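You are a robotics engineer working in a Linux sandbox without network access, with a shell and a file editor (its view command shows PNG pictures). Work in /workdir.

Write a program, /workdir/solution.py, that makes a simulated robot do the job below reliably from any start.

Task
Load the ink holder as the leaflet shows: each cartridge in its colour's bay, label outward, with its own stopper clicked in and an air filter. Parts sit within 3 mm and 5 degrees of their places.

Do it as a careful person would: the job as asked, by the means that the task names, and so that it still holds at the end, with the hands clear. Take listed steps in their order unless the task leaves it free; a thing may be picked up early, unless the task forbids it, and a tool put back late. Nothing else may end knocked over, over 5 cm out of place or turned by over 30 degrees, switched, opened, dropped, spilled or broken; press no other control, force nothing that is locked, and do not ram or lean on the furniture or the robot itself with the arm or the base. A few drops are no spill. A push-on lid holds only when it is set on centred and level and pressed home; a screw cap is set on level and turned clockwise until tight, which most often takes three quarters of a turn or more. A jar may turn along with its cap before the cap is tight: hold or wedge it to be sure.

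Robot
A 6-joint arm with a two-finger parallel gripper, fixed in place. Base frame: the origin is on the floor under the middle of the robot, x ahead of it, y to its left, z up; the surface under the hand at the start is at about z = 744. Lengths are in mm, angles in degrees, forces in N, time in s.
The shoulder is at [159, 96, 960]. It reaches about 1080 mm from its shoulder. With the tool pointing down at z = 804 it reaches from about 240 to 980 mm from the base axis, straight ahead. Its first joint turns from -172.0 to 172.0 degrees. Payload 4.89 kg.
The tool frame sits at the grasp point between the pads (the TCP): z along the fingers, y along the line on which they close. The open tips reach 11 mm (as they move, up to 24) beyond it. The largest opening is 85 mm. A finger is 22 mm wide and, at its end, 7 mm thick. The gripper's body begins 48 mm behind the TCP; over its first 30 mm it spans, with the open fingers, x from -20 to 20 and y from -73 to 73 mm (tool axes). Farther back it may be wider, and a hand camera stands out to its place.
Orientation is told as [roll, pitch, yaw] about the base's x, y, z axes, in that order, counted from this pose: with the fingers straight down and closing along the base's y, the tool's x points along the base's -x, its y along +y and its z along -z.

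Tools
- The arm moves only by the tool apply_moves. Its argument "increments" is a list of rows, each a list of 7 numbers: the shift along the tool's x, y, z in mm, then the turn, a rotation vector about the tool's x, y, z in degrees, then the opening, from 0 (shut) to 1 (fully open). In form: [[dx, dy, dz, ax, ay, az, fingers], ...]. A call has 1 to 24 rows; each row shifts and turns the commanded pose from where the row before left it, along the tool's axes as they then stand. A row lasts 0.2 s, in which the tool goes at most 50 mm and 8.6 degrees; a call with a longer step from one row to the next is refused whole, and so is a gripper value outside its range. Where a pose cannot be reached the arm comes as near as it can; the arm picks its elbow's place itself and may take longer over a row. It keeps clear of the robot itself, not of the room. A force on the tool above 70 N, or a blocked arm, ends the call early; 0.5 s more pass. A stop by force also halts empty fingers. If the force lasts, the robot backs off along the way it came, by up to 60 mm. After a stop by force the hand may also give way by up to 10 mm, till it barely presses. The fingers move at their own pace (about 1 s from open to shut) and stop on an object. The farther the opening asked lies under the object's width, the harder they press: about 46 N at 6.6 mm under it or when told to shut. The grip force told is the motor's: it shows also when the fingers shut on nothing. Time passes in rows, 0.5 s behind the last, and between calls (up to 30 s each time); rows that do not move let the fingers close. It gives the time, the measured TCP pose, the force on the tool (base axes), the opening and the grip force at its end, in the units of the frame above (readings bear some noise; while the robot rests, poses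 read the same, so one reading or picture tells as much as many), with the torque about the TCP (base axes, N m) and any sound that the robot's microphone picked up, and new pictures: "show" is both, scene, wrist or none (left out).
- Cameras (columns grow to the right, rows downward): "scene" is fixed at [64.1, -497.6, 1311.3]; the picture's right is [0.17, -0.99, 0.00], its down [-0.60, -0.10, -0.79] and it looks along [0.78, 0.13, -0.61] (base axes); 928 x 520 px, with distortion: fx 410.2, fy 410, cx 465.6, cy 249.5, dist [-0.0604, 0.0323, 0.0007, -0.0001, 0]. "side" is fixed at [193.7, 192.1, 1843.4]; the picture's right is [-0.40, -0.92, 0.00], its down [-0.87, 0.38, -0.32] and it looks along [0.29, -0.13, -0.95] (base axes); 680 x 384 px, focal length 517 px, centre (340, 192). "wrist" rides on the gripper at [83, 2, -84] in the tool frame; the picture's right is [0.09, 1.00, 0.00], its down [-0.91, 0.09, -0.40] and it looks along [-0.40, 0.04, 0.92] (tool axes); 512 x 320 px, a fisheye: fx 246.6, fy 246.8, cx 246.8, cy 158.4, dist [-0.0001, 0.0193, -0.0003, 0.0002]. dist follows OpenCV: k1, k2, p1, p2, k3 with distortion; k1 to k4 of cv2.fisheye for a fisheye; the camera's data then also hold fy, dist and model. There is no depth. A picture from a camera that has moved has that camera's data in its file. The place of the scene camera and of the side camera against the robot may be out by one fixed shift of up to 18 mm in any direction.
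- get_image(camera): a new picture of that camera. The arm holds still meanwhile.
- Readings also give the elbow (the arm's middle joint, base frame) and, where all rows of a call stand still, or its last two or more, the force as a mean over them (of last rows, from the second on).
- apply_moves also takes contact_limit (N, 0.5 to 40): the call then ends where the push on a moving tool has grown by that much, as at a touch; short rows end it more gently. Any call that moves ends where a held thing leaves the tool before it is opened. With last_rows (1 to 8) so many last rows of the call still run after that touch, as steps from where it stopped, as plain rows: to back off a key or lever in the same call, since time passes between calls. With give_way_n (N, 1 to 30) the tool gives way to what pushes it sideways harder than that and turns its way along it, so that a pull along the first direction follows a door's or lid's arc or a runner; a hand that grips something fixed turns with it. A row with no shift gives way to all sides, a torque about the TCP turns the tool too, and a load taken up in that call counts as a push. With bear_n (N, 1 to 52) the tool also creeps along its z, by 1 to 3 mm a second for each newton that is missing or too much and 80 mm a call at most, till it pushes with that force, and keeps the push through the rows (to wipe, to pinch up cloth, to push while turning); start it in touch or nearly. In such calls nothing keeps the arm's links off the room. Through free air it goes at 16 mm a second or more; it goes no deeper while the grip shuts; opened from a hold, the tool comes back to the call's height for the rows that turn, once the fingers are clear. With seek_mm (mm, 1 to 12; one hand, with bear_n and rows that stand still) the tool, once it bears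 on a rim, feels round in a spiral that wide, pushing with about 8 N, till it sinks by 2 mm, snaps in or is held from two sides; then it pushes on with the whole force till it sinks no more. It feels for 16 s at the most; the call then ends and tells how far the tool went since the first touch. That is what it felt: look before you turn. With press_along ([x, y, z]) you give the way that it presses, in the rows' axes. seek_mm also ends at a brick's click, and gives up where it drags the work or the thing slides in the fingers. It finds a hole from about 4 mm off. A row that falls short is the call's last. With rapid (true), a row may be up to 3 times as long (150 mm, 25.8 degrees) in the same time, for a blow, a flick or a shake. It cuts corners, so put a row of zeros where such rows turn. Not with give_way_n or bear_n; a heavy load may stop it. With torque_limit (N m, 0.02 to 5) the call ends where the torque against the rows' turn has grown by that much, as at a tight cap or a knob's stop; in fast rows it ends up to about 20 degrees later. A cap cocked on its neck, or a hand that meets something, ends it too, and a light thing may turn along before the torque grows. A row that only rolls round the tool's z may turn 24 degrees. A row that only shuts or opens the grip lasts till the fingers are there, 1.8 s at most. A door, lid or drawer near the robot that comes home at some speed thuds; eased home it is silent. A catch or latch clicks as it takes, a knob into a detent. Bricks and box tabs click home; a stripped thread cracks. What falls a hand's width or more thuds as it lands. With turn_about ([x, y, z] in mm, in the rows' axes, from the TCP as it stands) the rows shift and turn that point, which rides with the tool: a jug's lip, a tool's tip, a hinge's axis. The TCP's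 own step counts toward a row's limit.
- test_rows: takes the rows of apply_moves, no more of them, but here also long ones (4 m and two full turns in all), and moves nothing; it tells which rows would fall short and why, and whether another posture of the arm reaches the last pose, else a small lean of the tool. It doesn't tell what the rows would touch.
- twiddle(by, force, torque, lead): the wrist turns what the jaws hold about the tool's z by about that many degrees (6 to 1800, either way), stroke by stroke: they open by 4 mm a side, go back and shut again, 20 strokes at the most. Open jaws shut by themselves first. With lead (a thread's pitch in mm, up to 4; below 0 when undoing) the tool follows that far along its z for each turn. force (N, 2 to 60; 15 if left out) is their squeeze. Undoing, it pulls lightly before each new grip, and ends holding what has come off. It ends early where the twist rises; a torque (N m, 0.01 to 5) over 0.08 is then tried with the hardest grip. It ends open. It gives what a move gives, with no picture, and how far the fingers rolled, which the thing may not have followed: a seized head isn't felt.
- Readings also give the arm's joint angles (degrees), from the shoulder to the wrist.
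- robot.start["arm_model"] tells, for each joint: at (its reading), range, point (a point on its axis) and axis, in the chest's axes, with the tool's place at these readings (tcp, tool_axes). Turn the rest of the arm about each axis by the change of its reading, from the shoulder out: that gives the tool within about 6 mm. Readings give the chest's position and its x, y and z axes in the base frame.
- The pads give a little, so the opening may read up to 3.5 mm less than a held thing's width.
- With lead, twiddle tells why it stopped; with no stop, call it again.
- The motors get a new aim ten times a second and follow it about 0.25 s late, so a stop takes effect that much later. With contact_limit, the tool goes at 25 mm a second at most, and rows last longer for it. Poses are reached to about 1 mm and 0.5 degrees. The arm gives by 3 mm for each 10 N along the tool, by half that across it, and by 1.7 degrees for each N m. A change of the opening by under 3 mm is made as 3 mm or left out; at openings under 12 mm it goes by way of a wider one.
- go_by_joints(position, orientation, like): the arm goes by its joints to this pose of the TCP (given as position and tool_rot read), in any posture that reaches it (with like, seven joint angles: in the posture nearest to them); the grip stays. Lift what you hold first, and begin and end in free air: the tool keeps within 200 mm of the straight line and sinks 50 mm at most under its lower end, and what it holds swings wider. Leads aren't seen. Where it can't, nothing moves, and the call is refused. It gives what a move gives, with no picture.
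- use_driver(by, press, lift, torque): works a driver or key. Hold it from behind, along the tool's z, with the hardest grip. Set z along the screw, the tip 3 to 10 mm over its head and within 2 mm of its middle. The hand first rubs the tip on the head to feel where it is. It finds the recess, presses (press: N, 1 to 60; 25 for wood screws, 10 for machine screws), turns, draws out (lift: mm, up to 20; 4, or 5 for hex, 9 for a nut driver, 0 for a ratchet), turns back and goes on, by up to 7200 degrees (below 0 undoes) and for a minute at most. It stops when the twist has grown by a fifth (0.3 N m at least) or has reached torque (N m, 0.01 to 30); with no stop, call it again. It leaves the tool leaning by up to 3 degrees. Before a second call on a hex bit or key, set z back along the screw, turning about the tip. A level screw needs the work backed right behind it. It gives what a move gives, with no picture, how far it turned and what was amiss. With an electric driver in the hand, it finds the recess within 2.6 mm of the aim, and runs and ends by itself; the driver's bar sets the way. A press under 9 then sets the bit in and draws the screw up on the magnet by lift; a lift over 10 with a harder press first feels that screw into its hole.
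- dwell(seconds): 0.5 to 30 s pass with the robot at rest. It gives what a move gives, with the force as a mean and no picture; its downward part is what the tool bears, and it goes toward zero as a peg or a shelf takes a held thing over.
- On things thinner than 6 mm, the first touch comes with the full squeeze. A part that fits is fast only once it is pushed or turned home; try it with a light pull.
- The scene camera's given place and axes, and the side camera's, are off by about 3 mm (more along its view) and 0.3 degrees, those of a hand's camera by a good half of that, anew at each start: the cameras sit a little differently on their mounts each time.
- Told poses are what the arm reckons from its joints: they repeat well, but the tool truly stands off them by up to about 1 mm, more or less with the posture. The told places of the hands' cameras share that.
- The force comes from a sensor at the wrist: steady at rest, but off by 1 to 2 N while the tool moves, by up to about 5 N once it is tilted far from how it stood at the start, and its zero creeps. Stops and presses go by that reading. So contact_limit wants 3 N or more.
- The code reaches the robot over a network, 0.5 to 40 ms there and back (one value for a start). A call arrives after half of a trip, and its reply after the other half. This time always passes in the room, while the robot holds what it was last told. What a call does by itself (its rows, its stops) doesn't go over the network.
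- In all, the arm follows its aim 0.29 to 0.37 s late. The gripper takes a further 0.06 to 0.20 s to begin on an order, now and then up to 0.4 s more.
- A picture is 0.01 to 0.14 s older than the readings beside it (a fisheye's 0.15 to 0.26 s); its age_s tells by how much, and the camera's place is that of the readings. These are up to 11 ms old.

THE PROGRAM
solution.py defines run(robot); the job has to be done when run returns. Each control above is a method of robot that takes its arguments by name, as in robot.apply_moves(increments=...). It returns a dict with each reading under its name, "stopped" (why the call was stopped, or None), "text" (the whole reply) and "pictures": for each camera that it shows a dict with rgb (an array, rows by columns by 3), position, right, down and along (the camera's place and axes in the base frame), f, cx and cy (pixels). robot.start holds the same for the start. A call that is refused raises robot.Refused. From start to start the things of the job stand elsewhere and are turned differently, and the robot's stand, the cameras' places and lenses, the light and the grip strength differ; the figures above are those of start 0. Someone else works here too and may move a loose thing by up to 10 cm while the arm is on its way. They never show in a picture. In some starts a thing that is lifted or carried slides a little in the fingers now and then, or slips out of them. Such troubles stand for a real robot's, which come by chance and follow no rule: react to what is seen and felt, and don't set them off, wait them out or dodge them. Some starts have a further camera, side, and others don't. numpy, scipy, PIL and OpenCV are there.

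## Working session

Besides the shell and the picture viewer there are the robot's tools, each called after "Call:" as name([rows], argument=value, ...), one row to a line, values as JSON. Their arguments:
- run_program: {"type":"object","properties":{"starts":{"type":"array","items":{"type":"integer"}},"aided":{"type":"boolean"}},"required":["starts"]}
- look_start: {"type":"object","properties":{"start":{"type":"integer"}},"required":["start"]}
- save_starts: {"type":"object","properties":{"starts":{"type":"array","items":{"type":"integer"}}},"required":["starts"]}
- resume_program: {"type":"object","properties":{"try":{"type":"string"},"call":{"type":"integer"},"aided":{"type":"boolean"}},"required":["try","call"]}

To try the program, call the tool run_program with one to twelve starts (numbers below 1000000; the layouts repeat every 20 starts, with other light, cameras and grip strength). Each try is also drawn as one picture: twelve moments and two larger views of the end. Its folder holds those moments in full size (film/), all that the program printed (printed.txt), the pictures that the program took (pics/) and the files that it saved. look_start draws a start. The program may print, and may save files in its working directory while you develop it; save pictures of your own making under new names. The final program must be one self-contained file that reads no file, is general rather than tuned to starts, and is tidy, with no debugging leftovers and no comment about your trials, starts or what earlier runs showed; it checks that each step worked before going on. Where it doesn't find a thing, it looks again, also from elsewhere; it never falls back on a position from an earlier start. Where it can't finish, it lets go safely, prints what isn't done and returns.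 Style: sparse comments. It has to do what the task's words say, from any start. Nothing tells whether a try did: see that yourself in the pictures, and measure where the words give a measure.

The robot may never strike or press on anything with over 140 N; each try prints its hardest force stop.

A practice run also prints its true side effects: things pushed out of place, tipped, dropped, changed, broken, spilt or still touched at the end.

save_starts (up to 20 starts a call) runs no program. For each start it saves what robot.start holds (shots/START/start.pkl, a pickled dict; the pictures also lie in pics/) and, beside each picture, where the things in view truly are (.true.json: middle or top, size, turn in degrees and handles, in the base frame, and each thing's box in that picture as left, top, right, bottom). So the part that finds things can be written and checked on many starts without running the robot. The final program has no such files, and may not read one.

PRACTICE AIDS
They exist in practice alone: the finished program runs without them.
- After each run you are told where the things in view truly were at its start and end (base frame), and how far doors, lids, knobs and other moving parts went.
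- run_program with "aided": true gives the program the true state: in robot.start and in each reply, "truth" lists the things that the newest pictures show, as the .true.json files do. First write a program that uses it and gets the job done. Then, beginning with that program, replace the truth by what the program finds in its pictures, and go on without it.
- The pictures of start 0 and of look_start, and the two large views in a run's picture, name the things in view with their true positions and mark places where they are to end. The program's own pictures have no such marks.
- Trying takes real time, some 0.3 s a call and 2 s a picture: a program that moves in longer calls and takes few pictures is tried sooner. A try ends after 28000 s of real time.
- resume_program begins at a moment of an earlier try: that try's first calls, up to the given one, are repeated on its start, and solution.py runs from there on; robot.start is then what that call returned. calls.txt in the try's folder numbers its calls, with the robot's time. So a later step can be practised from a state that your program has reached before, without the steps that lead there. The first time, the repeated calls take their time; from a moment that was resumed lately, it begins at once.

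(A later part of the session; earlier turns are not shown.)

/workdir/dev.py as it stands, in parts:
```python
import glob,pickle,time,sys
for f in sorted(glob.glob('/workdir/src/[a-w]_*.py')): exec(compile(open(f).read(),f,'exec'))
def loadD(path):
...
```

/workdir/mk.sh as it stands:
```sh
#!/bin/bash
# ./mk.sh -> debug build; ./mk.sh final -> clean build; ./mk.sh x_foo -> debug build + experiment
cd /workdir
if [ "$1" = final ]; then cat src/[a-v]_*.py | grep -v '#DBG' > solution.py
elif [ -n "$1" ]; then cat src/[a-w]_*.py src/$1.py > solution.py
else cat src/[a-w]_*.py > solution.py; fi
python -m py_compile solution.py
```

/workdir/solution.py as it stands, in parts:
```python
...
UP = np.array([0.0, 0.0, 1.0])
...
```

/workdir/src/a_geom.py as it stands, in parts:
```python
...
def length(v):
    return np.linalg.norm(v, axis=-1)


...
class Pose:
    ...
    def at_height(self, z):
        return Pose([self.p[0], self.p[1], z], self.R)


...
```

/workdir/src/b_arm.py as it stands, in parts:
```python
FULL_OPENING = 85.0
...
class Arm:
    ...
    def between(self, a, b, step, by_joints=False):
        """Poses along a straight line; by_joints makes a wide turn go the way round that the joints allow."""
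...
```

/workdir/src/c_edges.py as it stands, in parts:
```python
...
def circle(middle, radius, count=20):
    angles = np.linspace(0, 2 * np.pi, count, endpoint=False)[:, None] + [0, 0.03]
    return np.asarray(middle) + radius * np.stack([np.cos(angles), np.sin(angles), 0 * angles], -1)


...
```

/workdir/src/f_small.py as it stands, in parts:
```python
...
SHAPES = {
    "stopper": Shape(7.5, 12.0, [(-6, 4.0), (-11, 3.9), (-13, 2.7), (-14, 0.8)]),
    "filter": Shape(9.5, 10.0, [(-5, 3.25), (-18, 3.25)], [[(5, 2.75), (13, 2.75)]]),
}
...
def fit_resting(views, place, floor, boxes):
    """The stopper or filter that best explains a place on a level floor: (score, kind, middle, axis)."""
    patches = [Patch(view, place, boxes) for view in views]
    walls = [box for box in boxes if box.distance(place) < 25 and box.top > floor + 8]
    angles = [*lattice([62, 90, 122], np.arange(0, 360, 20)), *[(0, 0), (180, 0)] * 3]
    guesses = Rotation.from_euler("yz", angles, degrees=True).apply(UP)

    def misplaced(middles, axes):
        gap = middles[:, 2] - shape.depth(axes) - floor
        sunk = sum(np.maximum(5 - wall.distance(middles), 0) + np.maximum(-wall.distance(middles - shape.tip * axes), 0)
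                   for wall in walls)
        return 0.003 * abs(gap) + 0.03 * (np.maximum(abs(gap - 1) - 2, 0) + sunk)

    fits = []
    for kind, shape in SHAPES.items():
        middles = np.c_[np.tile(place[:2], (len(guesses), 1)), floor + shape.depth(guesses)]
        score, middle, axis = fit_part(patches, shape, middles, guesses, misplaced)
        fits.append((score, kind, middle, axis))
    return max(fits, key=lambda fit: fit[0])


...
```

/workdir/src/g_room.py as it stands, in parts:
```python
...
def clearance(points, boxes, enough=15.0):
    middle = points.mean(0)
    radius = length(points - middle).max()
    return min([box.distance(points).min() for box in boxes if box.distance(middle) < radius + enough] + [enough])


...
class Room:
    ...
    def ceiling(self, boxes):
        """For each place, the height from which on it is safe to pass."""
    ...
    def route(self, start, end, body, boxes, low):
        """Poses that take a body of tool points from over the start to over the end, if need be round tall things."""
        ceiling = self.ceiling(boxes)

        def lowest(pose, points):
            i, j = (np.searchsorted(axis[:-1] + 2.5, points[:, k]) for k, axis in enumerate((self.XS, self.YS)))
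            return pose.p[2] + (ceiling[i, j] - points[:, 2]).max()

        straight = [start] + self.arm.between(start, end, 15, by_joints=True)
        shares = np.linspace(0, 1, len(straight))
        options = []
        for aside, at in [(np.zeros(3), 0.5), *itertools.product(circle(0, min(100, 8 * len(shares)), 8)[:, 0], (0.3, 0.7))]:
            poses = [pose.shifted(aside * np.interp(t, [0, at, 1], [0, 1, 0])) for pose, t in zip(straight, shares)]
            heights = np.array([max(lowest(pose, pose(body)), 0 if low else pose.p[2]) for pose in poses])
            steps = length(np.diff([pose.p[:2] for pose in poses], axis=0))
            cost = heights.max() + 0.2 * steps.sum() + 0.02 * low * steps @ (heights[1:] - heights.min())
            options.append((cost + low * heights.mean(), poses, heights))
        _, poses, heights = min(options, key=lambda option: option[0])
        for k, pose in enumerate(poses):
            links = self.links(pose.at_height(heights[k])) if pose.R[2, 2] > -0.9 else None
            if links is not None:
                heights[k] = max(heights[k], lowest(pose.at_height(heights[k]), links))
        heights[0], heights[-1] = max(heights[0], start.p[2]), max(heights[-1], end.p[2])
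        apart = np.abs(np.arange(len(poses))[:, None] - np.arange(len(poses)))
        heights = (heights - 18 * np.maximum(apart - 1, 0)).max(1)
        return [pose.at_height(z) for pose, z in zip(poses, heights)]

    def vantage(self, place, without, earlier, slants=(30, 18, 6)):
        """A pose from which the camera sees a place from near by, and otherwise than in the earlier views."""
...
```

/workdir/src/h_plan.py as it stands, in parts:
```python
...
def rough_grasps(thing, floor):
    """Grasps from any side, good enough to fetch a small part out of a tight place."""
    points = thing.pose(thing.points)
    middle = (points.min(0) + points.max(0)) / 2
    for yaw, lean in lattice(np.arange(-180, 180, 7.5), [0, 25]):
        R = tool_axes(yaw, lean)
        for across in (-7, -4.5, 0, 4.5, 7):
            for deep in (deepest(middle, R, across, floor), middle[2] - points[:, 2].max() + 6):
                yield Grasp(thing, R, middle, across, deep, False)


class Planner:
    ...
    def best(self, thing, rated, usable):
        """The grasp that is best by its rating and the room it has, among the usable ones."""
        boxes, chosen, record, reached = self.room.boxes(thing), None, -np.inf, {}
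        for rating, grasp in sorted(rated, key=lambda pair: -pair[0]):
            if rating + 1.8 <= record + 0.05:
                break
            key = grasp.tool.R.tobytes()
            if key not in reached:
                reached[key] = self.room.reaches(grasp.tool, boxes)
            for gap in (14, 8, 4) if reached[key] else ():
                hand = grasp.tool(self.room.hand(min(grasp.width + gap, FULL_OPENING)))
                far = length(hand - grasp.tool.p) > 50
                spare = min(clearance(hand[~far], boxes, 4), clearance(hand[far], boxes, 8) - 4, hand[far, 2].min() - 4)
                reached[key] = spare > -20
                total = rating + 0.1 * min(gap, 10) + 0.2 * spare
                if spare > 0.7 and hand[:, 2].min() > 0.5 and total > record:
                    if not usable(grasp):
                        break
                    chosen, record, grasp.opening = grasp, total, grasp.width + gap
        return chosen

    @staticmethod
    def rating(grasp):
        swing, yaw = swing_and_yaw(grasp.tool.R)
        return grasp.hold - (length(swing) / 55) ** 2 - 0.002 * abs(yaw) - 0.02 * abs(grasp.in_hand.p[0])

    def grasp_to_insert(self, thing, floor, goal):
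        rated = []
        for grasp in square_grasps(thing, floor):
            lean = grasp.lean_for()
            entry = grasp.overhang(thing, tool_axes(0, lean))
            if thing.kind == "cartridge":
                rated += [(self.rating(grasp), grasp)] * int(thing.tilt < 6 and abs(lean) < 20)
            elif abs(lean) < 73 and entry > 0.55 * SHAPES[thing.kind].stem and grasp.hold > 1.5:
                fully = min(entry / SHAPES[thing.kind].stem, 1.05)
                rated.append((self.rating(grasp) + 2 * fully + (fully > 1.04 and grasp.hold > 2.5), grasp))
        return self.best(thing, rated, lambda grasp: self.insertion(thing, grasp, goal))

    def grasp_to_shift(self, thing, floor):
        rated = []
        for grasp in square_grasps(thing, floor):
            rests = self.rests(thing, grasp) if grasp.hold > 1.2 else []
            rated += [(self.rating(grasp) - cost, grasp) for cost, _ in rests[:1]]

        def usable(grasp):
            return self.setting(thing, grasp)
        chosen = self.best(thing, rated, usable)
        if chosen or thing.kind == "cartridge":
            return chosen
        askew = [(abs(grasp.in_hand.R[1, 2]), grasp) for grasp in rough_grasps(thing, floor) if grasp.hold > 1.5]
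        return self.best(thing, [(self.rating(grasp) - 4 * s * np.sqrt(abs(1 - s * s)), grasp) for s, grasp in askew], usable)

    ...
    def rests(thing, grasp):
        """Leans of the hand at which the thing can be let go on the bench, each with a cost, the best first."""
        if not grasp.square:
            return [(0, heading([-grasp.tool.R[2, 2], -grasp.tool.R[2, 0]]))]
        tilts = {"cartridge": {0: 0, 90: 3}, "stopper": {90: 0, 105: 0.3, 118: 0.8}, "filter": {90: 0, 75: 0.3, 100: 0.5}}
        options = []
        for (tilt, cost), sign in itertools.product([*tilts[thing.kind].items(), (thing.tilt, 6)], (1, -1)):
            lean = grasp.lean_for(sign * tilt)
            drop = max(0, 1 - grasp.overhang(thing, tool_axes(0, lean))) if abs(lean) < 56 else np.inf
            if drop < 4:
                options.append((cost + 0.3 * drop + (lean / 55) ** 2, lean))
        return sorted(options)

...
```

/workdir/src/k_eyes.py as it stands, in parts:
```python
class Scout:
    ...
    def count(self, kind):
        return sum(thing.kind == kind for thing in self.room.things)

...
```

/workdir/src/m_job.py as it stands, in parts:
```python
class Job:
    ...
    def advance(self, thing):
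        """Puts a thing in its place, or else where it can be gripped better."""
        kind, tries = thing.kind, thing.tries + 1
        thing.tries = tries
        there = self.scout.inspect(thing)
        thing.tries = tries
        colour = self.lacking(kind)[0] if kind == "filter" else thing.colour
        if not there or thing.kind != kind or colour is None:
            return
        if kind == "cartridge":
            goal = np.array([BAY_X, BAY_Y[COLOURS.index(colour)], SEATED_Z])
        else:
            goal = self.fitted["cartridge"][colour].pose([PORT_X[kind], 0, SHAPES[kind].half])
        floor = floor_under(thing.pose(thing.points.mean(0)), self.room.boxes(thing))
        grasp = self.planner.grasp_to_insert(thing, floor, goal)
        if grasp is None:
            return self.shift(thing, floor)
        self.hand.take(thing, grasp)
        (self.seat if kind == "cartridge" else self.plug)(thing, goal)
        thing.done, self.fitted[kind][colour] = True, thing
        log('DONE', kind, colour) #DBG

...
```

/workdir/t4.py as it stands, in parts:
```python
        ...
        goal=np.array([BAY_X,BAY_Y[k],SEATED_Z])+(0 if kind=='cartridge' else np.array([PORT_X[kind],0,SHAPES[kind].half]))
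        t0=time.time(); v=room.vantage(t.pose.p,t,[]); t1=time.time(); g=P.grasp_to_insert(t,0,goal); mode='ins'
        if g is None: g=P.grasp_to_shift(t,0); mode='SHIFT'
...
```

```bash
cd /workdir && cat > ed.py <<'E'
def sub(path, *pairs):
    path='/workdir/src/'+path+'.py'; s=open(path).read()
    for a,b in zip(pairs[::2],pairs[1::2]):
        assert s.count(a)==1,(path,s.count(a),a[:80]); s=s.replace(a,b)
    open(path,'w').write(s)
def span(path, a, b, new):
    """replace from marker a up to (not including) marker b (None = end)"""
    path='/workdir/src/'+path+'.py'; s=open(path).read(); assert s.count(a)==1,(path,s.count(a),a); i=s.index(a); j=len(s) if b is None else s.index(b,i+1)
    open(path,'w').write(s[:i]+new+s[j:])
E
python - <<'E'
from ed import *
span('g_room','        def lowest(pose, points):','        heights[0], heights[-1] =','''        def shortfall(points):
            i, j = (np.clip((points[..., k] - axis[0]) / 5 + 0.5, 0, len(axis) - 1).astype(int) for k, axis in enumerate((self.XS, self.YS)))
            return (ceiling[i, j] - points[..., 2]).max(-1)

        turns = np.array([pose.R for pose in [start, *self.arm.between(start, end, 15, by_joints=True)]])
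        bodies = body[np.unique(np.round(body / [8, 8, 2]), axis=0, return_index=True)[1]] @ turns.swapaxes(1, 2)
        detours = np.r_[np.zeros((1, 2)), circle(0, 90, 8)[:, 0, :2]]
        options = []
        for out, back in itertools.product(detours, detours):
            corners = np.array([start.p[:2], start.p[:2] + out, end.p[:2] + back, end.p[:2]])
            run = np.r_[0, np.cumsum(length(np.diff(corners, axis=0)) + 1e-6)]
            shares = np.linspace(0, 1, max(len(turns), int(run[-1] / 15) + 2))
            places = np.stack([*(np.interp(shares * run[-1], run, column) for column in corners.T), 0 * shares], 1)
            stage = np.round(shares * (len(turns) - 1)).astype(int)
            heights = np.maximum(shortfall(bodies[stage] + places[:, None]), 0 if low else np.interp(shares, [0, 1], [start.p[2], end.p[2]]))
            cost = heights.max() + run[-1] * (0.15 + 0.01 * low * (heights.mean() - heights.min()))
            options.append((cost, [Pose(*pose) for pose in zip(places, turns[stage])], heights))
            if not low and heights.max() < 450:
                break
        _, poses, heights = min(options, key=lambda option: option[0])
        for k, pose in enumerate(poses):
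            links = self.links(pose.at_height(heights[k])) if pose.R[2, 2] > -0.9 else None
            heights[k] += 0 if links is None else np.clip(shortfall(links), 0, 150)
''')
span('h_plan','            for gap in (14, 8, 4)','    @staticmethod\n    def rating','''            options = []
            for gap in (4, 8, 14) if reached[key] else ():
                spare = self.spare(grasp, gap, boxes)
                if spare < 0.7:
                    break
                options.append((rating + 0.1 * min(gap, 10) + 0.2 * spare, grasp.width + gap))
            if options and max(options)[0] > record and usable(grasp):
                chosen, (record, grasp.opening) = grasp, max(options)
        return chosen

    def spare(self, grasp, gap, boxes):
        """The room round the hand with its fingers opened by a gap; its bulky parts are given more."""
        hand = grasp.tool(self.room.hand(min(grasp.width + gap, FULL_OPENING)))
        bulky = length(hand - grasp.tool.p) > 50
        spare = clearance(hand[~bulky], boxes, 4) if hand[:, 2].min() > 0.5 else 0
        return spare if spare <= 0 else min(spare, clearance(hand[bulky], boxes, 8) - 4, hand[bulky, 2].min() - 4)

''')
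sub('h_plan','[0, 25]):','[0, 12, 25]):','for across in (-7, -4.5, 0, 4.5, 7):','for across in (-7.5, -6, -4.5, -3, 0, 3, 4.5, 6, 7.5):',
'if grasp.hold > 1.5]','if grasp.hold > 0.7]',
'def grasp_to_insert(self, thing, floor, goal):','def grasp_to_insert(self, thing, floor, goal, hold):',
'entry > 0.55 * SHAPES[thing.kind].stem and grasp.hold > 1.5','entry > 0.5 * SHAPES[thing.kind].stem and grasp.hold > hold',
'"stopper": {90: 0, 105: 0.3, 118: 0.8}','"stopper": {66: 0, 90: 1.5, 105: 1.8, 118: 2.3}')
sub('m_job','grasp_to_insert(thing, floor, goal)','grasp_to_insert(thing, floor, goal, 2.5 if tries < 2 else 1.2)')
sub('f_small','''        fits.append((score, kind, middle, axis))''','''        fits.append((score, kind, middle, np.sign(axis[2]) * UP if abs(axis[2]) > 0.98 else axis))''')
E
sed -i 's/grasp_to_insert(t,0,goal)/grasp_to_insert(t,0,goal,2.5)/' t4.py; export OMP_NUM_THREADS=1 OPENBLAS_NUM_THREADS=1; python t4.py 110 | grep -v '^filt' | tail -n +4; ./mk.sh
```

```text
cart black tilt 0 ins True yaw  133 lean  -0 -> yaw   -0 lean  -0 w 28.0 42.0 hold 3.7 entry 65.0 [ 0.   0.  -6.1] zmax 196 t 0.0 0.1 0.1
cart cyan tilt 0 ins True yaw  -41 lean   0 -> yaw   -0 lean   0 w 28.0 42.0 hold 3.7 entry 65.0 [ 0.   0.  -6.1] zmax 147 t 0.0 0.0 0.1
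cart magenta tilt 0 ins True yaw   51 lean   0 -> yaw   -0 lean  -0 w 28.0 42.0 hold 3.7 entry 65.0 [ 0.   0.  -6.1] zmax 147 t 0.0 0.0 0.1
cart yellow tilt 0 ins True yaw  112 lean  -0 -> yaw   -0 lean  -0 w 28.0 42.0 hold 3.7 entry 65.0 [ 0.   0.  -6.1] zmax 147 t 0.0 0.1 0.1
cart orange tilt 0 ins True yaw   22 lean  -0 -> yaw  180 lean  -0 w 28.0 42.0 hold 3.7 entry 65.0 [-0.   0.  -6.1] zmax 147 t 0.0 0.0 0.1
cart grey tilt 0 ins True yaw   69 lean  -0 -> yaw    0 lean  -0 w 28.0 42.0 hold 3.7 entry 65.0 [-0.   0.  -6.1] zmax 147 t 0.0 0.0 0.1
stop black tilt 92 SHIFT True yaw  -30 lean  -5 -> yaw   -0 lean  21 w 15.0 29.0 hold 4.5 entry 0.9 [-0.   0.  19.8] zmax 72 t 0.0 0.4 0.1
stop cyan tilt 88 SHIFT False yaw    0 lean  12 -> yaw  -69 lean  12 w 21.5 35.5 hold 3.3 entry 1.2 [-3.  -2.5 20.5] zmax 85 t 0.1 2.5 0.1
stop magenta tilt 90 SHIFT True yaw  -25 lean  -5 -> yaw   -0 lean  19 w 15.0 29.0 hold 4.5 entry 0.8 [-0.   0.  19.2] zmax 72 t 0.1 0.5 0.0
stop yellow tilt 180 SHIFT True yaw  -90 lean -20 -> yaw    0 lean  42 w 15.0 29.0 hold 1.3 entry 5.9 [ 6.  -0.  24.2] zmax 77 t 0.0 1.0 0.1
stop orange tilt 92 SHIFT True yaw  -89 lean   5 -> yaw    0 lean -21 w 15.0 29.0 hold 4.5 entry 1.0 [ 0.  -0.  19.8] zmax 72 t 0.0 0.4 0.1
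stop grey tilt 84 SHIFT False yaw  120 lean  12 -> yaw   93 lean  12 w 21.0 35.0 hold 4.0 entry 1.6 [-1.   3.6 20.2] zmax 72 t 0.1 2.6 0.1
```

Call:
run_program(starts=[4], aided=true)

```text
start 4: the program ran to its end; ended at 3727 s after 1761 calls; force stops 0; side effects: ink grey stopper on the floor; picture: runs/020_start4/film.png
truly, at the start (base frame, mm): black ink cartridge middle [698.0, 100.0, 792.0], turned -82.0 degrees; air filter middle [619.0, -90.0, 760.0], turned 5.0 degrees; cyan ink cartridge middle [726.0, 195.0, 792.0], turned -102.0 degrees; air filter middle [756.0, -254.0, 760.0], turned -178.0 degrees; magenta ink cartridge middle [639.0, 309.0, 792.0], turned 99.0 degrees; air filter middle [807.0, -471.0, 760.0], turned 11.0 degrees; yellow ink cartridge middle [773.0, 85.0, 792.0], turned 167.0 degrees; air filter middle [584.0, -184.0, 760.0], turned -76.0 degrees; orange ink cartridge middle [867.0, 210.0, 792.0], turned 177.0 degrees; air filter middle [846.0, -295.0, 760.0], turned -35.0 degrees; grey ink cartridge middle [577.0, -11.0, 792.0], turned 64.0 degrees; air filter middle [835.0, -242.0, 760.0], turned 76.0 degrees; black stopper middle [561.0, -476.0, 752.0], turned 56.0 degrees; cyan stopper middle [546.0, -416.0, 752.0], turned 37.0 degrees; magenta stopper middle [571.0, -256.0, 752.0], turned -38.0 degrees; yellow stopper middle [779.0, -198.0, 752.0], turned -74.0 degrees
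truly, at the end (base frame, mm): black ink cartridge middle [702.0, 26.0, 804.0], turned -92.0 degrees; air filter middle [713.0, -22.0, 854.0], turned 5.0 degrees; cyan ink cartridge middle [699.0, -22.0, 804.0], turned -92.0 degrees; air filter middle [716.0, 25.0, 854.0], turned 168.0 degrees; magenta ink cartridge middle [697.0, -69.0, 804.0], turned -92.0 degrees; air filter middle [706.0, -210.0, 854.0], turned 11.0 degrees; yellow ink cartridge middle [696.0, -116.0, 804.0], turned -92.0 degrees; air filter middle [712.0, -70.0, 854.0], turned -76.0 degrees; orange ink cartridge middle [694.0, -163.0, 804.0], turned -92.0 degrees; air filter middle [708.0, -163.0, 854.0], turned -34.0 degrees; grey ink cartridge middle [692.0, -210.0, 804.0], turned -92.0 degrees; air filter middle [710.0, -116.0, 854.0], turned 61.0 degrees; black stopper middle [687.0, 27.0, 854.0], turned -135.0 degrees; cyan stopper middle [684.0, -21.0, 854.0], turned 176.0 degrees; magenta stopper middle [683.0, -68.0, 854.0], turned 176.0 degrees; yellow stopper middle [682.0, -115.0, 854.0], turned -156.0 degrees
 91
3142 take stopper yellow sq True lean -91 hold 4.4 [-1.5  0.  19.5] -> [-1.8 -0.4 19.3] open 29.0 w 14.8 22.1
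3150 put down [-116.2  -75.7   27.8] left 0.0 14.8
   .3166   fit stopper 0.71 [-5.4 -2.9 -1.8]
3166 inspect True stopper yellow [-127.3  -81.5    7.2] tilt 89 head -150 [-2.  2. 16.] yellow [-0.6 -0.4 -0.4] 91
3181 take stopper yellow sq True lean -69 hold 1.9 [-1.5  0.  22.6] -> [-2.3  0.2 22.9] open 29.0 w 14.4 21.6
3191   grip 0.74 [-0.3 -0.  -0.1] [ 0.  15.   0.1] 14.4 true [ 0.   0.3 -0.8] 3
3196   feel 3 left -0.3 of 5.3 [ 0.1  0.4 -0.3] [ 2.  -2.1  0.3] 14.4
3197 STOP stopped in row 3: the force on the tool changed by as much as was asked; the commanded pose now lies on the row's line, as far along as the tool got
3197   plug left -0.3 [ 2.9 -2.1 -0.2] 180.0
3213 STOP stopped in row 8: the force on the tool changed by as much as was asked; the commanded pose now lies on the row's line, as far along as the tool got
   .3215    push 0.3 [-0.8 -0.2  9.3] []
   .3218    push 0.5 [-2.7  0.4 15.9] []
   .3220    push 1.7 [-4.7  1.1 22.6] ['heard: snap']
3220   press touch 0.9 end -0.8 [-4.7  1.1 22.6] ['heard: snap']
3221 DONE stopper yellow
   .3234   fit stopper 0.34 [ 4.6 -1.9  8. ]
   .3241   fit stopper 0.27 [-0.5 -0.5  3.9]
   .3246   fit stopper 0.30 [0.1 0.1 6.1]
3246 inspect False stopper grey [  2.6 160.8   6.4] tilt 180 head -180 [-8.  1.  0.] black [-11.2 -42.7  98.4] 0
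3324 fits s33 s33 s32 f32 s32 s32 s32 s31 s31 s31 s28 s28 s28 s27 s27 f27 f27 f26 f26 f26
3324 search [('s', 'grey', 3, -160, 12, 167)]
   .3368   fit stopper 0.28 [ 4.3 -0.8  0.5]
   .3374   fit stopper 0.27 [ 4.3 -1.8  0.3]
   .3378   fit stopper 0.24 [3.3 3.  1.1]
3378 inspect False stopper grey [   2.7 -159.8   11.7] tilt 167 head -145 [-4. -0. -1.]
3453 fits s43 s36 s35 s35 s35 s32 s31 s31 s30 s30 s30 f30 s30 s28 s28 s28 s28 s27 s27 f26
3453 search [('s', None, -38, -28, 53, 76)]
3561 fits s41 s37 s37 s34 s33 s32 s31 f31 f31 s29 s28 f28 s28 f28 s28 s27 f27 s25 s25 f23
3561 search [('s', None, -38, -19, 53, 81)]
3670 fits s38 s36 s34 s33 s33 s31 f31 s31 s30 s30 s30 s30 s30 s29 s29 s28 s28 s28 f28 s27
3670 search [('s', 'grey', 2, 161, 6, 180)]
   .3709   fit stopper 0.33 [ 0.7 -0.9  7.3]
   .3716   fit stopper 0.27 [ 0.4 -1.   7.5]
   .3721   fit stopper 0.28 [ 0.7 -1.1  7.2]
3721 inspect False stopper grey [  2.5 160.6   6.2] tilt 180 head -180 [-8.  1.  0.] black [-11.1 -42.5  98.5] 0
3727 END calls 1761 pics 397 real 3280 cpu 695
Not done: stopper for grey.
```

```bash
cd /workdir; grep -v 'STOP stopped in row .*changed by as much' runs/020_start4/printed.txt | grep -v '^   \.' | head -150 | cut -c1-170 | awk 'NR<=18 || NR>=44' | head -118; ls -la --time-style=full-iso runs/011_*/printed.txt runs/010_*/printed.txt | awk '{print $7,$9}'
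```

```text
  27 holder 0.81238097 0.88 [690.7 -91.3 745.3]
 106 board [  -4.  -284.9   21.5] -0.03 0.97 leaflet [196. 226.   4.]
 106 fits f69 f68 s67 s66 f66 f66 s65 s65 f65 s61 f59 s50 s42 s42 s38 s34 s33 s33 s32 s32
 106 search [('c', 'yellow', 75, 180, 95, 0), ('c', 'black', 0, 192, 95, 0), ('c', 'magenta', -69, 398, 95, 0), ('c', 'cyan', 24, 288, 95, 0), ('c', 'grey', -117, 76, 95,
 148 bays [0.1 0.1 0.1 0.1 0.1 0.1]
 158 inspect True cartridge black [ -0.4 191.7  95. ] tilt 0 head 10  black [-0.3 -0.2 -0.8] 0
 169 take cartridge black sq True lean 0 hold 3.7 [ 0.  -0.  -6.1] -> [-0.   0.3 -6.5] open 42.0 w 28.0 21.7
 174   grip 0.74 [-0.1 -0.1 -0.1] [-0.  -0.5  0. ] 28.0 true [-0.2  0.1  0.2] 0
 178   feel 3 left 27.9 of 33.7 [-0.2 -0.1 27.9] [ 0.2 -0.3 -1.3] 28.0
 182   seat left 0.0 [-1.2  0.   6. ]
 197 inspect True cartridge black [  6.2 117.7 107. ] tilt 0 head -0  black [ 0.3 -0.  -0.8] 0
 197 DONE cartridge black
 205 inspect True cartridge cyan [ 23.8 287.4  95. ] tilt 0 head -9  cyan [-0.4  0.2 -0.8] 0
 217 take cartridge cyan sq True lean 0 hold 3.7 [ 0.   0.  -6.1] -> [-0.1 -0.1 -6.6] open 42.0 w 28.0 22.0
 224   grip 0.87 [-0.  -0.1  0.2] [-0.  -0.6  0. ] 28.0 true [-0.3  0.2  0.1] 0
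 231   feel 3 left 32.4 of 33.7 [ 0.6 -0.  32.4] [ 0.5 -0.6 -1.9] 28.0
 239 STOP stopped in row 2: it sank and bears again, or is held from two sides; the commanded pose is now the measured one
 239   seek [-1.4 -0.6  0.4] [-0.7 -0.1  3.8]
 566   feel 3 left 27.4 of 33.7 [ 0.  -0.5 27.4] [ 0.3 -0.1 -1.3] 28.0
 570   seat left -0.2 [-2.3  1.2  4.9]
 585 inspect True cartridge yellow [  6.4 -24.2 107. ] tilt 0 head -0  yellow [-0.1 -0.2 -0.8] 0
 585 DONE cartridge yellow
 595 inspect True cartridge orange [163.4 308.6  95. ] tilt 0 head -91  orange [ 0.2 -0.1 -0.8] 0
 607 take cartridge orange sq True lean 0 hold 3.7 [ 0.   0.  -6.1] -> [ 0.1  0.7 -6.1] open 42.0 w 28.0 21.9
 624   grip 0.92 [-0.9  0.   0. ] [ 0.  -0.2 -0. ] 28.0 true [-0.6 -0.  -0.1] 0
 629   feel 3 left 27.5 of 33.7 [ 0.3 -0.4 27.5] [ 0.4 -0.3 -1.7] 28.0
 633   seat left -0.1 [-0.1 -0.2  3.8]
 652 inspect True cartridge orange [  5.5 -71.  107. ] tilt 0 head -0  orange [-0.2  0.5 -0.8] 0
 652 DONE cartridge orange
 660 inspect True cartridge grey [-117.4   75.9   95. ] tilt 0 head 157  grey [ 0.5 -0.4 -0.8] 0
 673 take cartridge grey sq True lean 0 hold 3.7 [ 0.   0.  -6.1] -> [ 0.1 -0.3 -6.3] open 42.0 w 28.0 21.4
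 681   grip 0.91 [-0.3  0.   6.4] [-0.  -0.1 -0. ] 28.0 true [0.1 0.2 6.2] 0
 685   feel 3 left 27.4 of 33.7 [ 0.4  0.1 27.4] [ 0.5 -0.3 -1.6] 28.0
 689   seat left 6.0 [0.6 0.  0.5]
 699 put down [-140.1   75.    88.7] left 6.8 28.0
 732 fish left -1.2 [0.1 0.1 0.5] [0.1 0.2 0.5] 0.0
Setback: the cartridge did not reach its bay's floor.
 747 inspect False cartridge grey [-140.    74.5  101.3] tilt 0 head -0  grey [-0.8 -0.9 -7.1] 0
 824 fits f73 f72 f68 f67 s67 f65 s65 s65 s65 f64 s57 s52 s40 s38 f38 s36 s35 s34 s33 s33
 824 search [('c', 'grey', -140, 74, 95, 0), ('f', None, 151, -144, 19, 0), ('f', None, 164, -197, 18, 0), ('f', None, 72, -160, 18, 0), ('f', None, -102, -97, 18, 0), ('
 863 inspect True cartridge grey [-140.5   73.7   95. ] tilt 0 head 0  grey [-0.3 -0.2 -0.8] 0
 875 take cartridge grey sq True lean 0 hold 3.7 [-0.  -0.  -6.1] -> [ 0.4 -0.1 -6.2] open 42.0 w 28.0 21.8
 883   grip 0.90 [-0.1 -0.1  0.4] [-0.  -0.3  0. ] 28.0 true [-0.3 -0.4  0.4] 0
 887   feel 3 left 28.0 of 33.7 [ 0.5 -0.2 28. ] [ 1.  -0.1 -1.3] 28.0
 891   seat left 0.4 [-1.5  0.1  4.5]
 906 inspect True cartridge grey [   6.2 -118.   107. ] tilt 0 head -0  grey [ 0.   0.5 -0.8] 0
 906 DONE cartridge grey
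 919 inspect True filter None [  71.9 -159.7   17.6] tilt 0 head 0  air [ 0.2 -0.1 -0.4] 0
 936 take filter None sq True lean 0 hold 2.8 [ 3.  -0.  20.7] -> [ 2.9 -0.4 20.1] open 33.0 w 18.8 21.8
 945   grip 0.44 [ 0.3 -0.1  0.3] [-0. -8.  0.] 18.8 true [ 0.3 -0.8 -0.1] 0
 949   feel 3 left 7.5 of 13.0 [-0.1  0.4  7.5] [ 0.4 -0.7  1. ] 18.8
 952   plug left -0.4 [-0.1 -0.2  5.8] 0.0
 975   press touch -0.6 end -1.1 [-4.9 -0.  38.1] []
 976 DONE filter black
 992 inspect True filter None [-71.3  -2.   17.4] tilt 0 head 0  air [-0.4  0.4 -0.2] 0
1008 take filter None sq True lean 0 hold 2.8 [ 0.   0.  20.7] -> [-0.  -0.2 20.4] open 33.0 w 18.8 21.4
1014   grip 0.41 [ 0.2 -0.1  0.1] [ 0.3 -9.4 -0. ] 18.8 true [-0.1  0.1 -0.5] 0
1019   feel 3 left 7.1 of 13.0 [-0.2  0.1  7.1] [ 0.9 -1.   1.5] 18.8
1021   plug left -0.6 [ 0.5 -0.3  6. ] 0.0
1045   press touch -0.9 end -0.8 [-3.4  0.4 38.2] []
1046 DONE filter cyan
1060 inspect True filter None [-102.2  -97.1   17.1] tilt 0 head 0  air [-0.5  0.1  0.1] 0
1074 take filter None sq True lean 0 hold 2.8 [ 0.   0.  20.7] -> [ 0.1  0.1 20.9] open 33.0 w 18.8 22.0
1081   grip 0.38 [ 0.1 -0.1  0.1] [-0.   0.8  0. ] 18.8 true [ 0.2  0.4 -0.1] 0
1085   feel 3 left 7.2 of 13.0 [ 0.3 -0.3  7.2] [ 0.5 -0.5  1.1] 18.8
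1088   plug left -0.8 [0.4 0.1 5. ] 0.0
1113   press touch -0.7 end -1.0 [-3.9  1.1 39.9] []
1114 DONE filter magenta
1133 inspect True filter None [ 150.7 -144.4   17.9] tilt 0 head 0  air [-0.2 -0.  -0.7] 0
1150 take filter None sq True lean 20 hold 2.8 [ 6.  -0.  20.7] -> [ 5.5  0.1 20.8] open 33.0 w 18.8 21.7
1157   grip 0.42 [-0.1 -0.4 -0.1] [ 0.  -2.5 -0. ] 18.8 true [ 0.1 -0.4  0.4] 0
1161   feel 3 left 6.8 of 12.8 [-0.5 -0.   6.8] [ 1.7 -0.9  0.9] 18.8
1163   plug left -0.4 [ 1.4 -0.5  5.4] 0.0
1188   press touch -0.5 end -1.1 [-7.3  2.4 38.2] []
1189 DONE filter yellow
1211 inspect True filter None [ 163.5 -197.2   18. ] tilt 0 head 0  air [ 0.2  0.2 -0.7] 0
1229 take filter None sq True lean 20 hold 2.8 [ 0.   0.  20.7] -> [-0.1 -0.  20.6] open 33.0 w 18.8 21.6
1235   grip 0.36 [ 0.  -0.1  0. ] [-0.   5.9  0. ] 18.8 true [-0.4  0.2  0.2] 0
1240   feel 3 left 5.1 of 10.7 [-0.3  0.3  5.1] [ 1.7 -1.1  0.7] 18.8
1242   plug left -0.3 [ 0.7 -0.2  5.4] 0.0
1266   press touch -0.6 end -0.8 [-3.9  2.2 39.4] []
1267 DONE filter orange
1283 inspect True filter None [ 132.6 -375.    17.3] tilt 0 head 0  air [-0.5  0.6 -0. ] 0
1299 take filter None sq True lean 0 hold 2.8 [-3.   0.  20.7] -> [-2.5 -0.7 21. ] open 33.0 w 18.8 22.0
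1308   grip 0.42 [ 0.  -0.   0.2] [ 0.2 -9.5 -0. ] 18.8 true [ 0.3 -0.2 -0.7] 0
1312   feel 3 left 7.6 of 13.0 [-0.3  0.2  7.6] [ 0.5 -0.6  1.7] 18.8
1314   plug left -0.6 [ 0.1 -0.2  5.3] 0.0
1340   press touch -0.8 end -1.0 [-6.1  4.8 39.8] []
1342 DONE filter grey
1355 inspect True stopper black [-111.4 -387.2    7.4] tilt 91 head 58 [-6.  0. -1.] black [-0.   0.9 -0.7] 91
1370 take stopper black sq True lean 86 hold 4.5 [-0.   0.  19.2] -> [ 0.4  0.3 18.7] open 29.0 w 14.8 21.5
1381 put down [-138.3  -75.    27.8] left 0.1 14.8
1395 inspect True stopper black [-125.9  -79.9    7. ] tilt 93 head -2 [-7.  0. -1.] black [ 0.4 -0.4 -0.5] 91
1408 take stopper black sq True lean 88 hold 4.5 [-0.   0.  19.6] -> [-0.3  0.  20.1] open 29.0 w 14.8 22.1
1415 put down [-140.1  -75.    27.8] left 0.5 14.8
1429 inspect True stopper black [-125.4  -77.     6.8] tilt 91 head -1 [-7.  0. -1.] black [-0.1 -0.1 -0.1] 91
1442 take stopper black sq True lean 71 hold 1.5 [ 1.5  0.  23.1] -> [ 1.6 -0.2 23.2] open 29.0 w 14.4 21.8
1450   grip 0.61 [-0.1  0.1 -0. ] [ 0.5 -7.  -1.3] 14.4 true [ 0.2 -0.3 -0.9] 1
1454   feel 3 left 0.0 of 4.7 [ 0.5 -0.2  0. ] [ 1.8 -1.7 -0.5] 14.4
1455   plug left -0.3 [ 2.4 -1.8 -0.2] 0.0
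1472   press touch 0.9 end -0.6 [-3.2 -0.1 14.3] ['heard: snap']
1473 DONE stopper black
1487 inspect True stopper cyan [-127.6 -328.6    6.8] tilt 90 head 39 [ -2. -11.  -4.] cyan [-0.3  0.7 -0.1] 91
1501 take stopper cyan sq True lean 85 hold 4.4 [-0.   0.  19.8] -> [-0.1 -0.3 19.1] open 23.0 w 14.8 21.5
1511 put down [-138.6  -75.    27.7] left 0.2 14.8
1525 inspect True stopper cyan [-126.6  -76.     6.9] tilt 93 head -0 [ -3. -11.  -4.] cyan [-0.  -0.2 -0.3] 91
1538 take stopper cyan sq True lean 88 hold 4.5 [-0.   0.  19.8] -> [-0.1 -0.2 19.5] open 29.0 w 14.8 21.9
1546 put down [-139.7  -75.    27.8] left 0.6 14.8
1559 inspect True stopper cyan [-127.6  -74.1    6.5] tilt 90 head 3 [ -3. -11.  -4.] cyan [-0.1  0.1  0.3] 91
1573 take stopper cyan sq True lean 70 hold 1.2 [ 1.5  0.  23.4] -> [ 1.5 -0.  23.1] open 29.0 w 14.4 22.1
1579   grip 0.64 [-0.   0.2  0.1] [ 0.1 -3.9 -0.3] 14.4 true [ 0.7 -0.6 -1. ] 1
1583   feel 3 left 0.1 of 4.6 [ 0.2 -0.2  0.1] [ 2.5 -1.4 -0.5] 14.4
1585   plug left -0.2 [ 1.7 -1.7  0.4] 0.0
1601   press touch 0.9 end -0.7 [-3.  -0.5 16.1] ['heard: snap']
1602 DONE stopper cyan
1616 inspect True stopper magenta [-109.4 -171.5    7. ] tilt 90 head -35 [-3. 12. -8.] magenta [-0.  -0.3 -0.2] 91
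1631 take stopper magenta sq True lean 85 hold 4.5 [-0.   0.  19.6] -> [-0.2  0.1 19.4] open 29.0 w 14.8 21.8
1638 put down [-138.7 -150.    27.7] left -0.1 14.8
11:28:02.019361210 runs/010_start100/printed.txt
11:28:00.627361159 runs/010_start111/printed.txt
11:28:02.759361237 runs/010_start115/printed.txt
11:32:47.991371662 runs/011_start101/printed.txt
11:33:05.715372310 runs/011_start102/printed.txt
11:32:28.947370966 runs/011_start103/printed.txt
11:32:25.087370825 runs/011_start105/printed.txt
11:33:01.879372170 runs/011_start106/printed.txt
11:32:28.903370965 runs/011_start108/printed.txt
11:33:00.591372123 runs/011_start110/printed.txt
11:32:23.795370778 runs/011_start112/printed.txt
11:33:07.923372391 runs/011_start113/printed.txt
11:32:49.047371701 runs/011_start117/printed.txt
11:32:41.303371418 runs/011_start120/printed.txt
11:32:38.923371331 runs/011_start135/printed.txt
```

```bash
cd /workdir
grep -v 'STOP stopped in row .*changed by as much' runs/020_start4/printed.txt | grep -v '^   \.' | cut -c1-200 | awk '(NR>18 && NR<42) || NR>150' | grep -v 'DONE\|plug left\|hold 4\.\|put down\|fits' | head -62
```

```text
 244   feel 6 left 26.3 of 33.7 [-1.7 -0.6 26.3] [ 0.2 -0.1 -2.1] 28.0
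 248   seat left -0.0 [2.  1.8 4.2]
 262 inspect True cartridge cyan [  5.3  70.  107. ] tilt 0 head -0  cyan [ 0.2 -0.3 -0.8] 0
 271 inspect True cartridge magenta [-69.  397.8  95. ] tilt 0 head -169  magenta [ 0.6  0.  -0.8] 0
 282 take cartridge magenta sq True lean 0 hold 3.7 [-0.  -0.  -6.1] -> [ 0.2 -0.2 -5.8] open 42.0 w 28.0 21.5
 292   grip 0.88 [-0.4  0.   0.3] [-0.  -0.3 -0. ] 28.0 true [-1.   0.2  0.1] 0
 299   feel 3 left 28.5 of 33.7 [ 0.3  0.1 28.5] [ 0.8  0.2 -1.4] 28.0
 303   seat left -0.1 [-0.6  1.   4.5]
 322 inspect True cartridge magenta [  5.7  23.  107. ] tilt 0 head -0  magenta [-0.3 -0.4 -0.8] 0
 330 inspect True cartridge yellow [ 75.1 179.7  95. ] tilt 0 head -101  yellow [-0.2 -0.1 -0.8] 0
 342 take cartridge yellow sq True lean 0 hold 3.7 [ 0.   0.  -6.1] -> [-0.1 -0.3 -6.4] open 42.0 w 28.0 21.8
 359   grip 0.92 [-0.7  0.   6.9] [ 0.  -0.2 -0. ] 28.0 true [-0.8 -0.2  6.9] 0
 363   feel 3 left 27.6 of 33.7 [ 0.5 -0.4 27.6] [ 0.5  0.1 -1.2] 28.0
 367   seat left 6.4 [0.5 0.  0.8]
 411 fish left -0.6 [ 0.5 -0.1  0.7] [ 0.6 -0.1  0.7] 0.0
Setback: the cartridge did not reach its bay's floor.
 427 inspect False cartridge yellow [-115.   175.5  101.2] tilt 0 head 30  yellow [-1.1 -0.8 -7. ] 0
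 503 search [('c', 'yellow', -116, 175, 95, 0), ('c', 'orange', 164, 309, 95, 0), ('c', 'grey', -117, 76, 95, 0), ('f', None, 163, -197, 19, 0), ('f', None, -71, -2, 18, 0), ('f', None, 151, -144, 19,
 540 inspect True cartridge yellow [-115.7  174.8   95. ] tilt 0 head 30  yellow [-0.3 -0.2 -0.8] 0
1711 inspect True stopper yellow [  89.3 -104.1    8. ] tilt 92 head -162 [-3.  2. 16.] yellow [-0.4  0.  -1.4] 91
1726 take stopper yellow sq True lean -112 hold 3.2 [-4.5  0.  19.6] -> [-4.7  0.4 21.4] open 29.0 w 14.8 22.3
1759 inspect True stopper yellow [-104.1 -100.1    6.8] tilt 94 head 0 [-2.  1. 17.] yellow [ 0.5 -0.1 -0.3] 91
1796 inspect True stopper yellow [-102.4 -100.3    6.8] tilt 94 head 2 [-2.  1. 17.] yellow [-0.2  0.2 -0.3] 91
1834 inspect True stopper orange [-155.  -279.4    7.3] tilt 91 head 38 [-3.  8. 10.]
1870 inspect True stopper orange [-126.8  -22.3    6.6] tilt 90 head 1 [-4.  8.  9.] yellow [ 24.3 -77.8   0.2] 91
1883 take stopper orange sq True lean 70 hold 1.3 [ 1.5 -0.  23.3] -> [ 1.6 -0.1 23.5] open 29.0 w 14.4 21.1
1889   grip 0.64 [1.5 0.1 1.2] [ 0.2 -4.3 -0.6] 14.4 true [20.8 94.1  8.1] 0
1893   feel 3 left -0.3 of 4.9 [ 0.2 -0.2 -0.3] [ 1.7 -1.7  0.7] 14.4
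1913   press touch 0.8 end -0.9 [-4.2  0.7 22.6] ['heard: snap']
1929 inspect True stopper grey [  26.4 -169.9    7.5] tilt 93 head -80 [-1. -0. -1.]
1945 take stopper grey sq True lean -73 hold 2.7 [ 0.   0.  21.7] -> [ 0.3 -0.1 21.5] open 29.0 w 14.8 21.7
1969 inspect True stopper grey [-154.5  -25.9    7.7] tilt 93 head -180 [-2. -0. -1.] yellow [ 44.  -74.4  -1.1] 91
1983 take stopper grey sq True lean -68 hold 1.5 [-1.5  0.  23.2] -> [-1.6  0.1 23.6] open 29.0 w 14.4 21.8
1990 STOP stopped in row 5: the held thing left the tool; the commanded pose is now the measured one
Setback: it slipped out of the fingers.
1991 TEXT heard: thud
2005 inspect True stopper yellow [-101.6  -85.5    6.9] tilt 94 head -1 [-2.  1. 16.] yellow [ 0.4  0.3 -0.4] 91
2042 inspect True stopper yellow [-103.2  -75.6    7.2] tilt 90 head 1 [-3.  2. 18.] yellow [-0.4  0.4 -0.4] 91
2082 inspect True stopper yellow [-102.   -74.7    7.2] tilt 95 head 1 [-2.  1. 17.] yellow [ 0.4  0.7 -0.8] 91
2186 search [('s', 'yellow', -101, -76, 7, 97), ('s', 'grey', 3, 161, 10, 180)]
2228 inspect True stopper yellow [-101.4  -75.9    6.7] tilt 91 head 0 [-3.  2. 18.] yellow [-0.1 -0.2  0. ] 91
2265 inspect True stopper yellow [-102.3  -78.8    6.7] tilt 90 head 1 [-3.  2. 19.] yellow [-0.1  0.7  0.1] 91
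2301 inspect True stopper yellow [-103.1  -73.6    6.9] tilt 94 head -2 [-3.  2. 18.] yellow [ 0.4  0.2 -0.4] 91
2351 inspect False stopper grey [  2.9 160.6  10.4] tilt 180 head -180 [-6.  1.  1.] black [-11.5 -42.5  94.4] 0
2364 inspect True stopper yellow [-101.7  -74.6    7. ] tilt 94 head 1 [-2.  1. 17.] yellow [ 0.1 -0.4 -0.5] 91
2402 inspect True stopper yellow [-102.6  -74.7    6.9] tilt 94 head 1 [-2.  1. 17.] yellow [-0.1  0.6 -0.5] 91
2438 inspect True stopper yellow [-101.5  -75.3    6.8] tilt 93 head -2 [-3.  2. 18.] yellow [-0.1  0.1 -0.2] 91
2542 search [('s', 'yellow', -102, -73, 8, 87), ('s', 'grey', 184, -108, 10, 57)]
2584 inspect True stopper yellow [-102.6  -72.9    6.6] tilt 91 head -0 [-3.  2. 18.] yellow [-0.1  0.7  0. ] 91
2621 inspect True stopper yellow [-103.3  -79.3    6.9] tilt 94 head -0 [-2.  1. 16.] yellow [-0.2  0.1 -0.5] 91
2658 inspect True stopper yellow [-103.   -80.5    7. ] tilt 95 head -2 [-2.  1. 16.] yellow [ 0.6  0.2 -0.6] 91
2720 inspect False stopper grey [ 184.5 -108.2   10.1] tilt 57 head 1 [-5.  3. -3.]
2734 inspect True stopper yellow [-102.2  -75.3    6.9] tilt 93 head 2 [-3.  1. 17.] yellow [-0.4  0.2 -0.4] 91
2770 inspect True stopper yellow [-101.4  -79.4    6.5] tilt 90 head 3 [-4.  2. 18.] yellow [-0.   0.5  0.2] 91
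2808 inspect True stopper yellow [-102.8  -74.7    6.5] tilt 90 head 1 [-3.  2. 18.] yellow [0.2 0.6 0.2] 91
2911 search [('s', 'yellow', -102, -76, 8, 98), ('s', 'grey', 2, -160, 8, 77)]
2956 inspect True stopper yellow [-102.5  -76.3    7. ] tilt 95 head -1 [-2.  1. 16.] yellow [-0.1  0.  -0.6] 91
2977 STOP stopped in row 10: the held thing left the tool; the commanded pose is now the measured one
Setback: it slipped out of the fingers.
3007 inspect False stopper grey [   1.5 -159.9    8.4] tilt 77 head -177 [-4. -0. -1.]
3081 search [('s', 'yellow', -87, -79, 9, 77), ('s', 'grey', 3, 161, 6, 180)]
3126 inspect True stopper yellow [-88.3 -78.2   7.3] tilt 96 head 172 [-2.  1. 15.] yellow [-1.1  0.5 -0.9] 91
```

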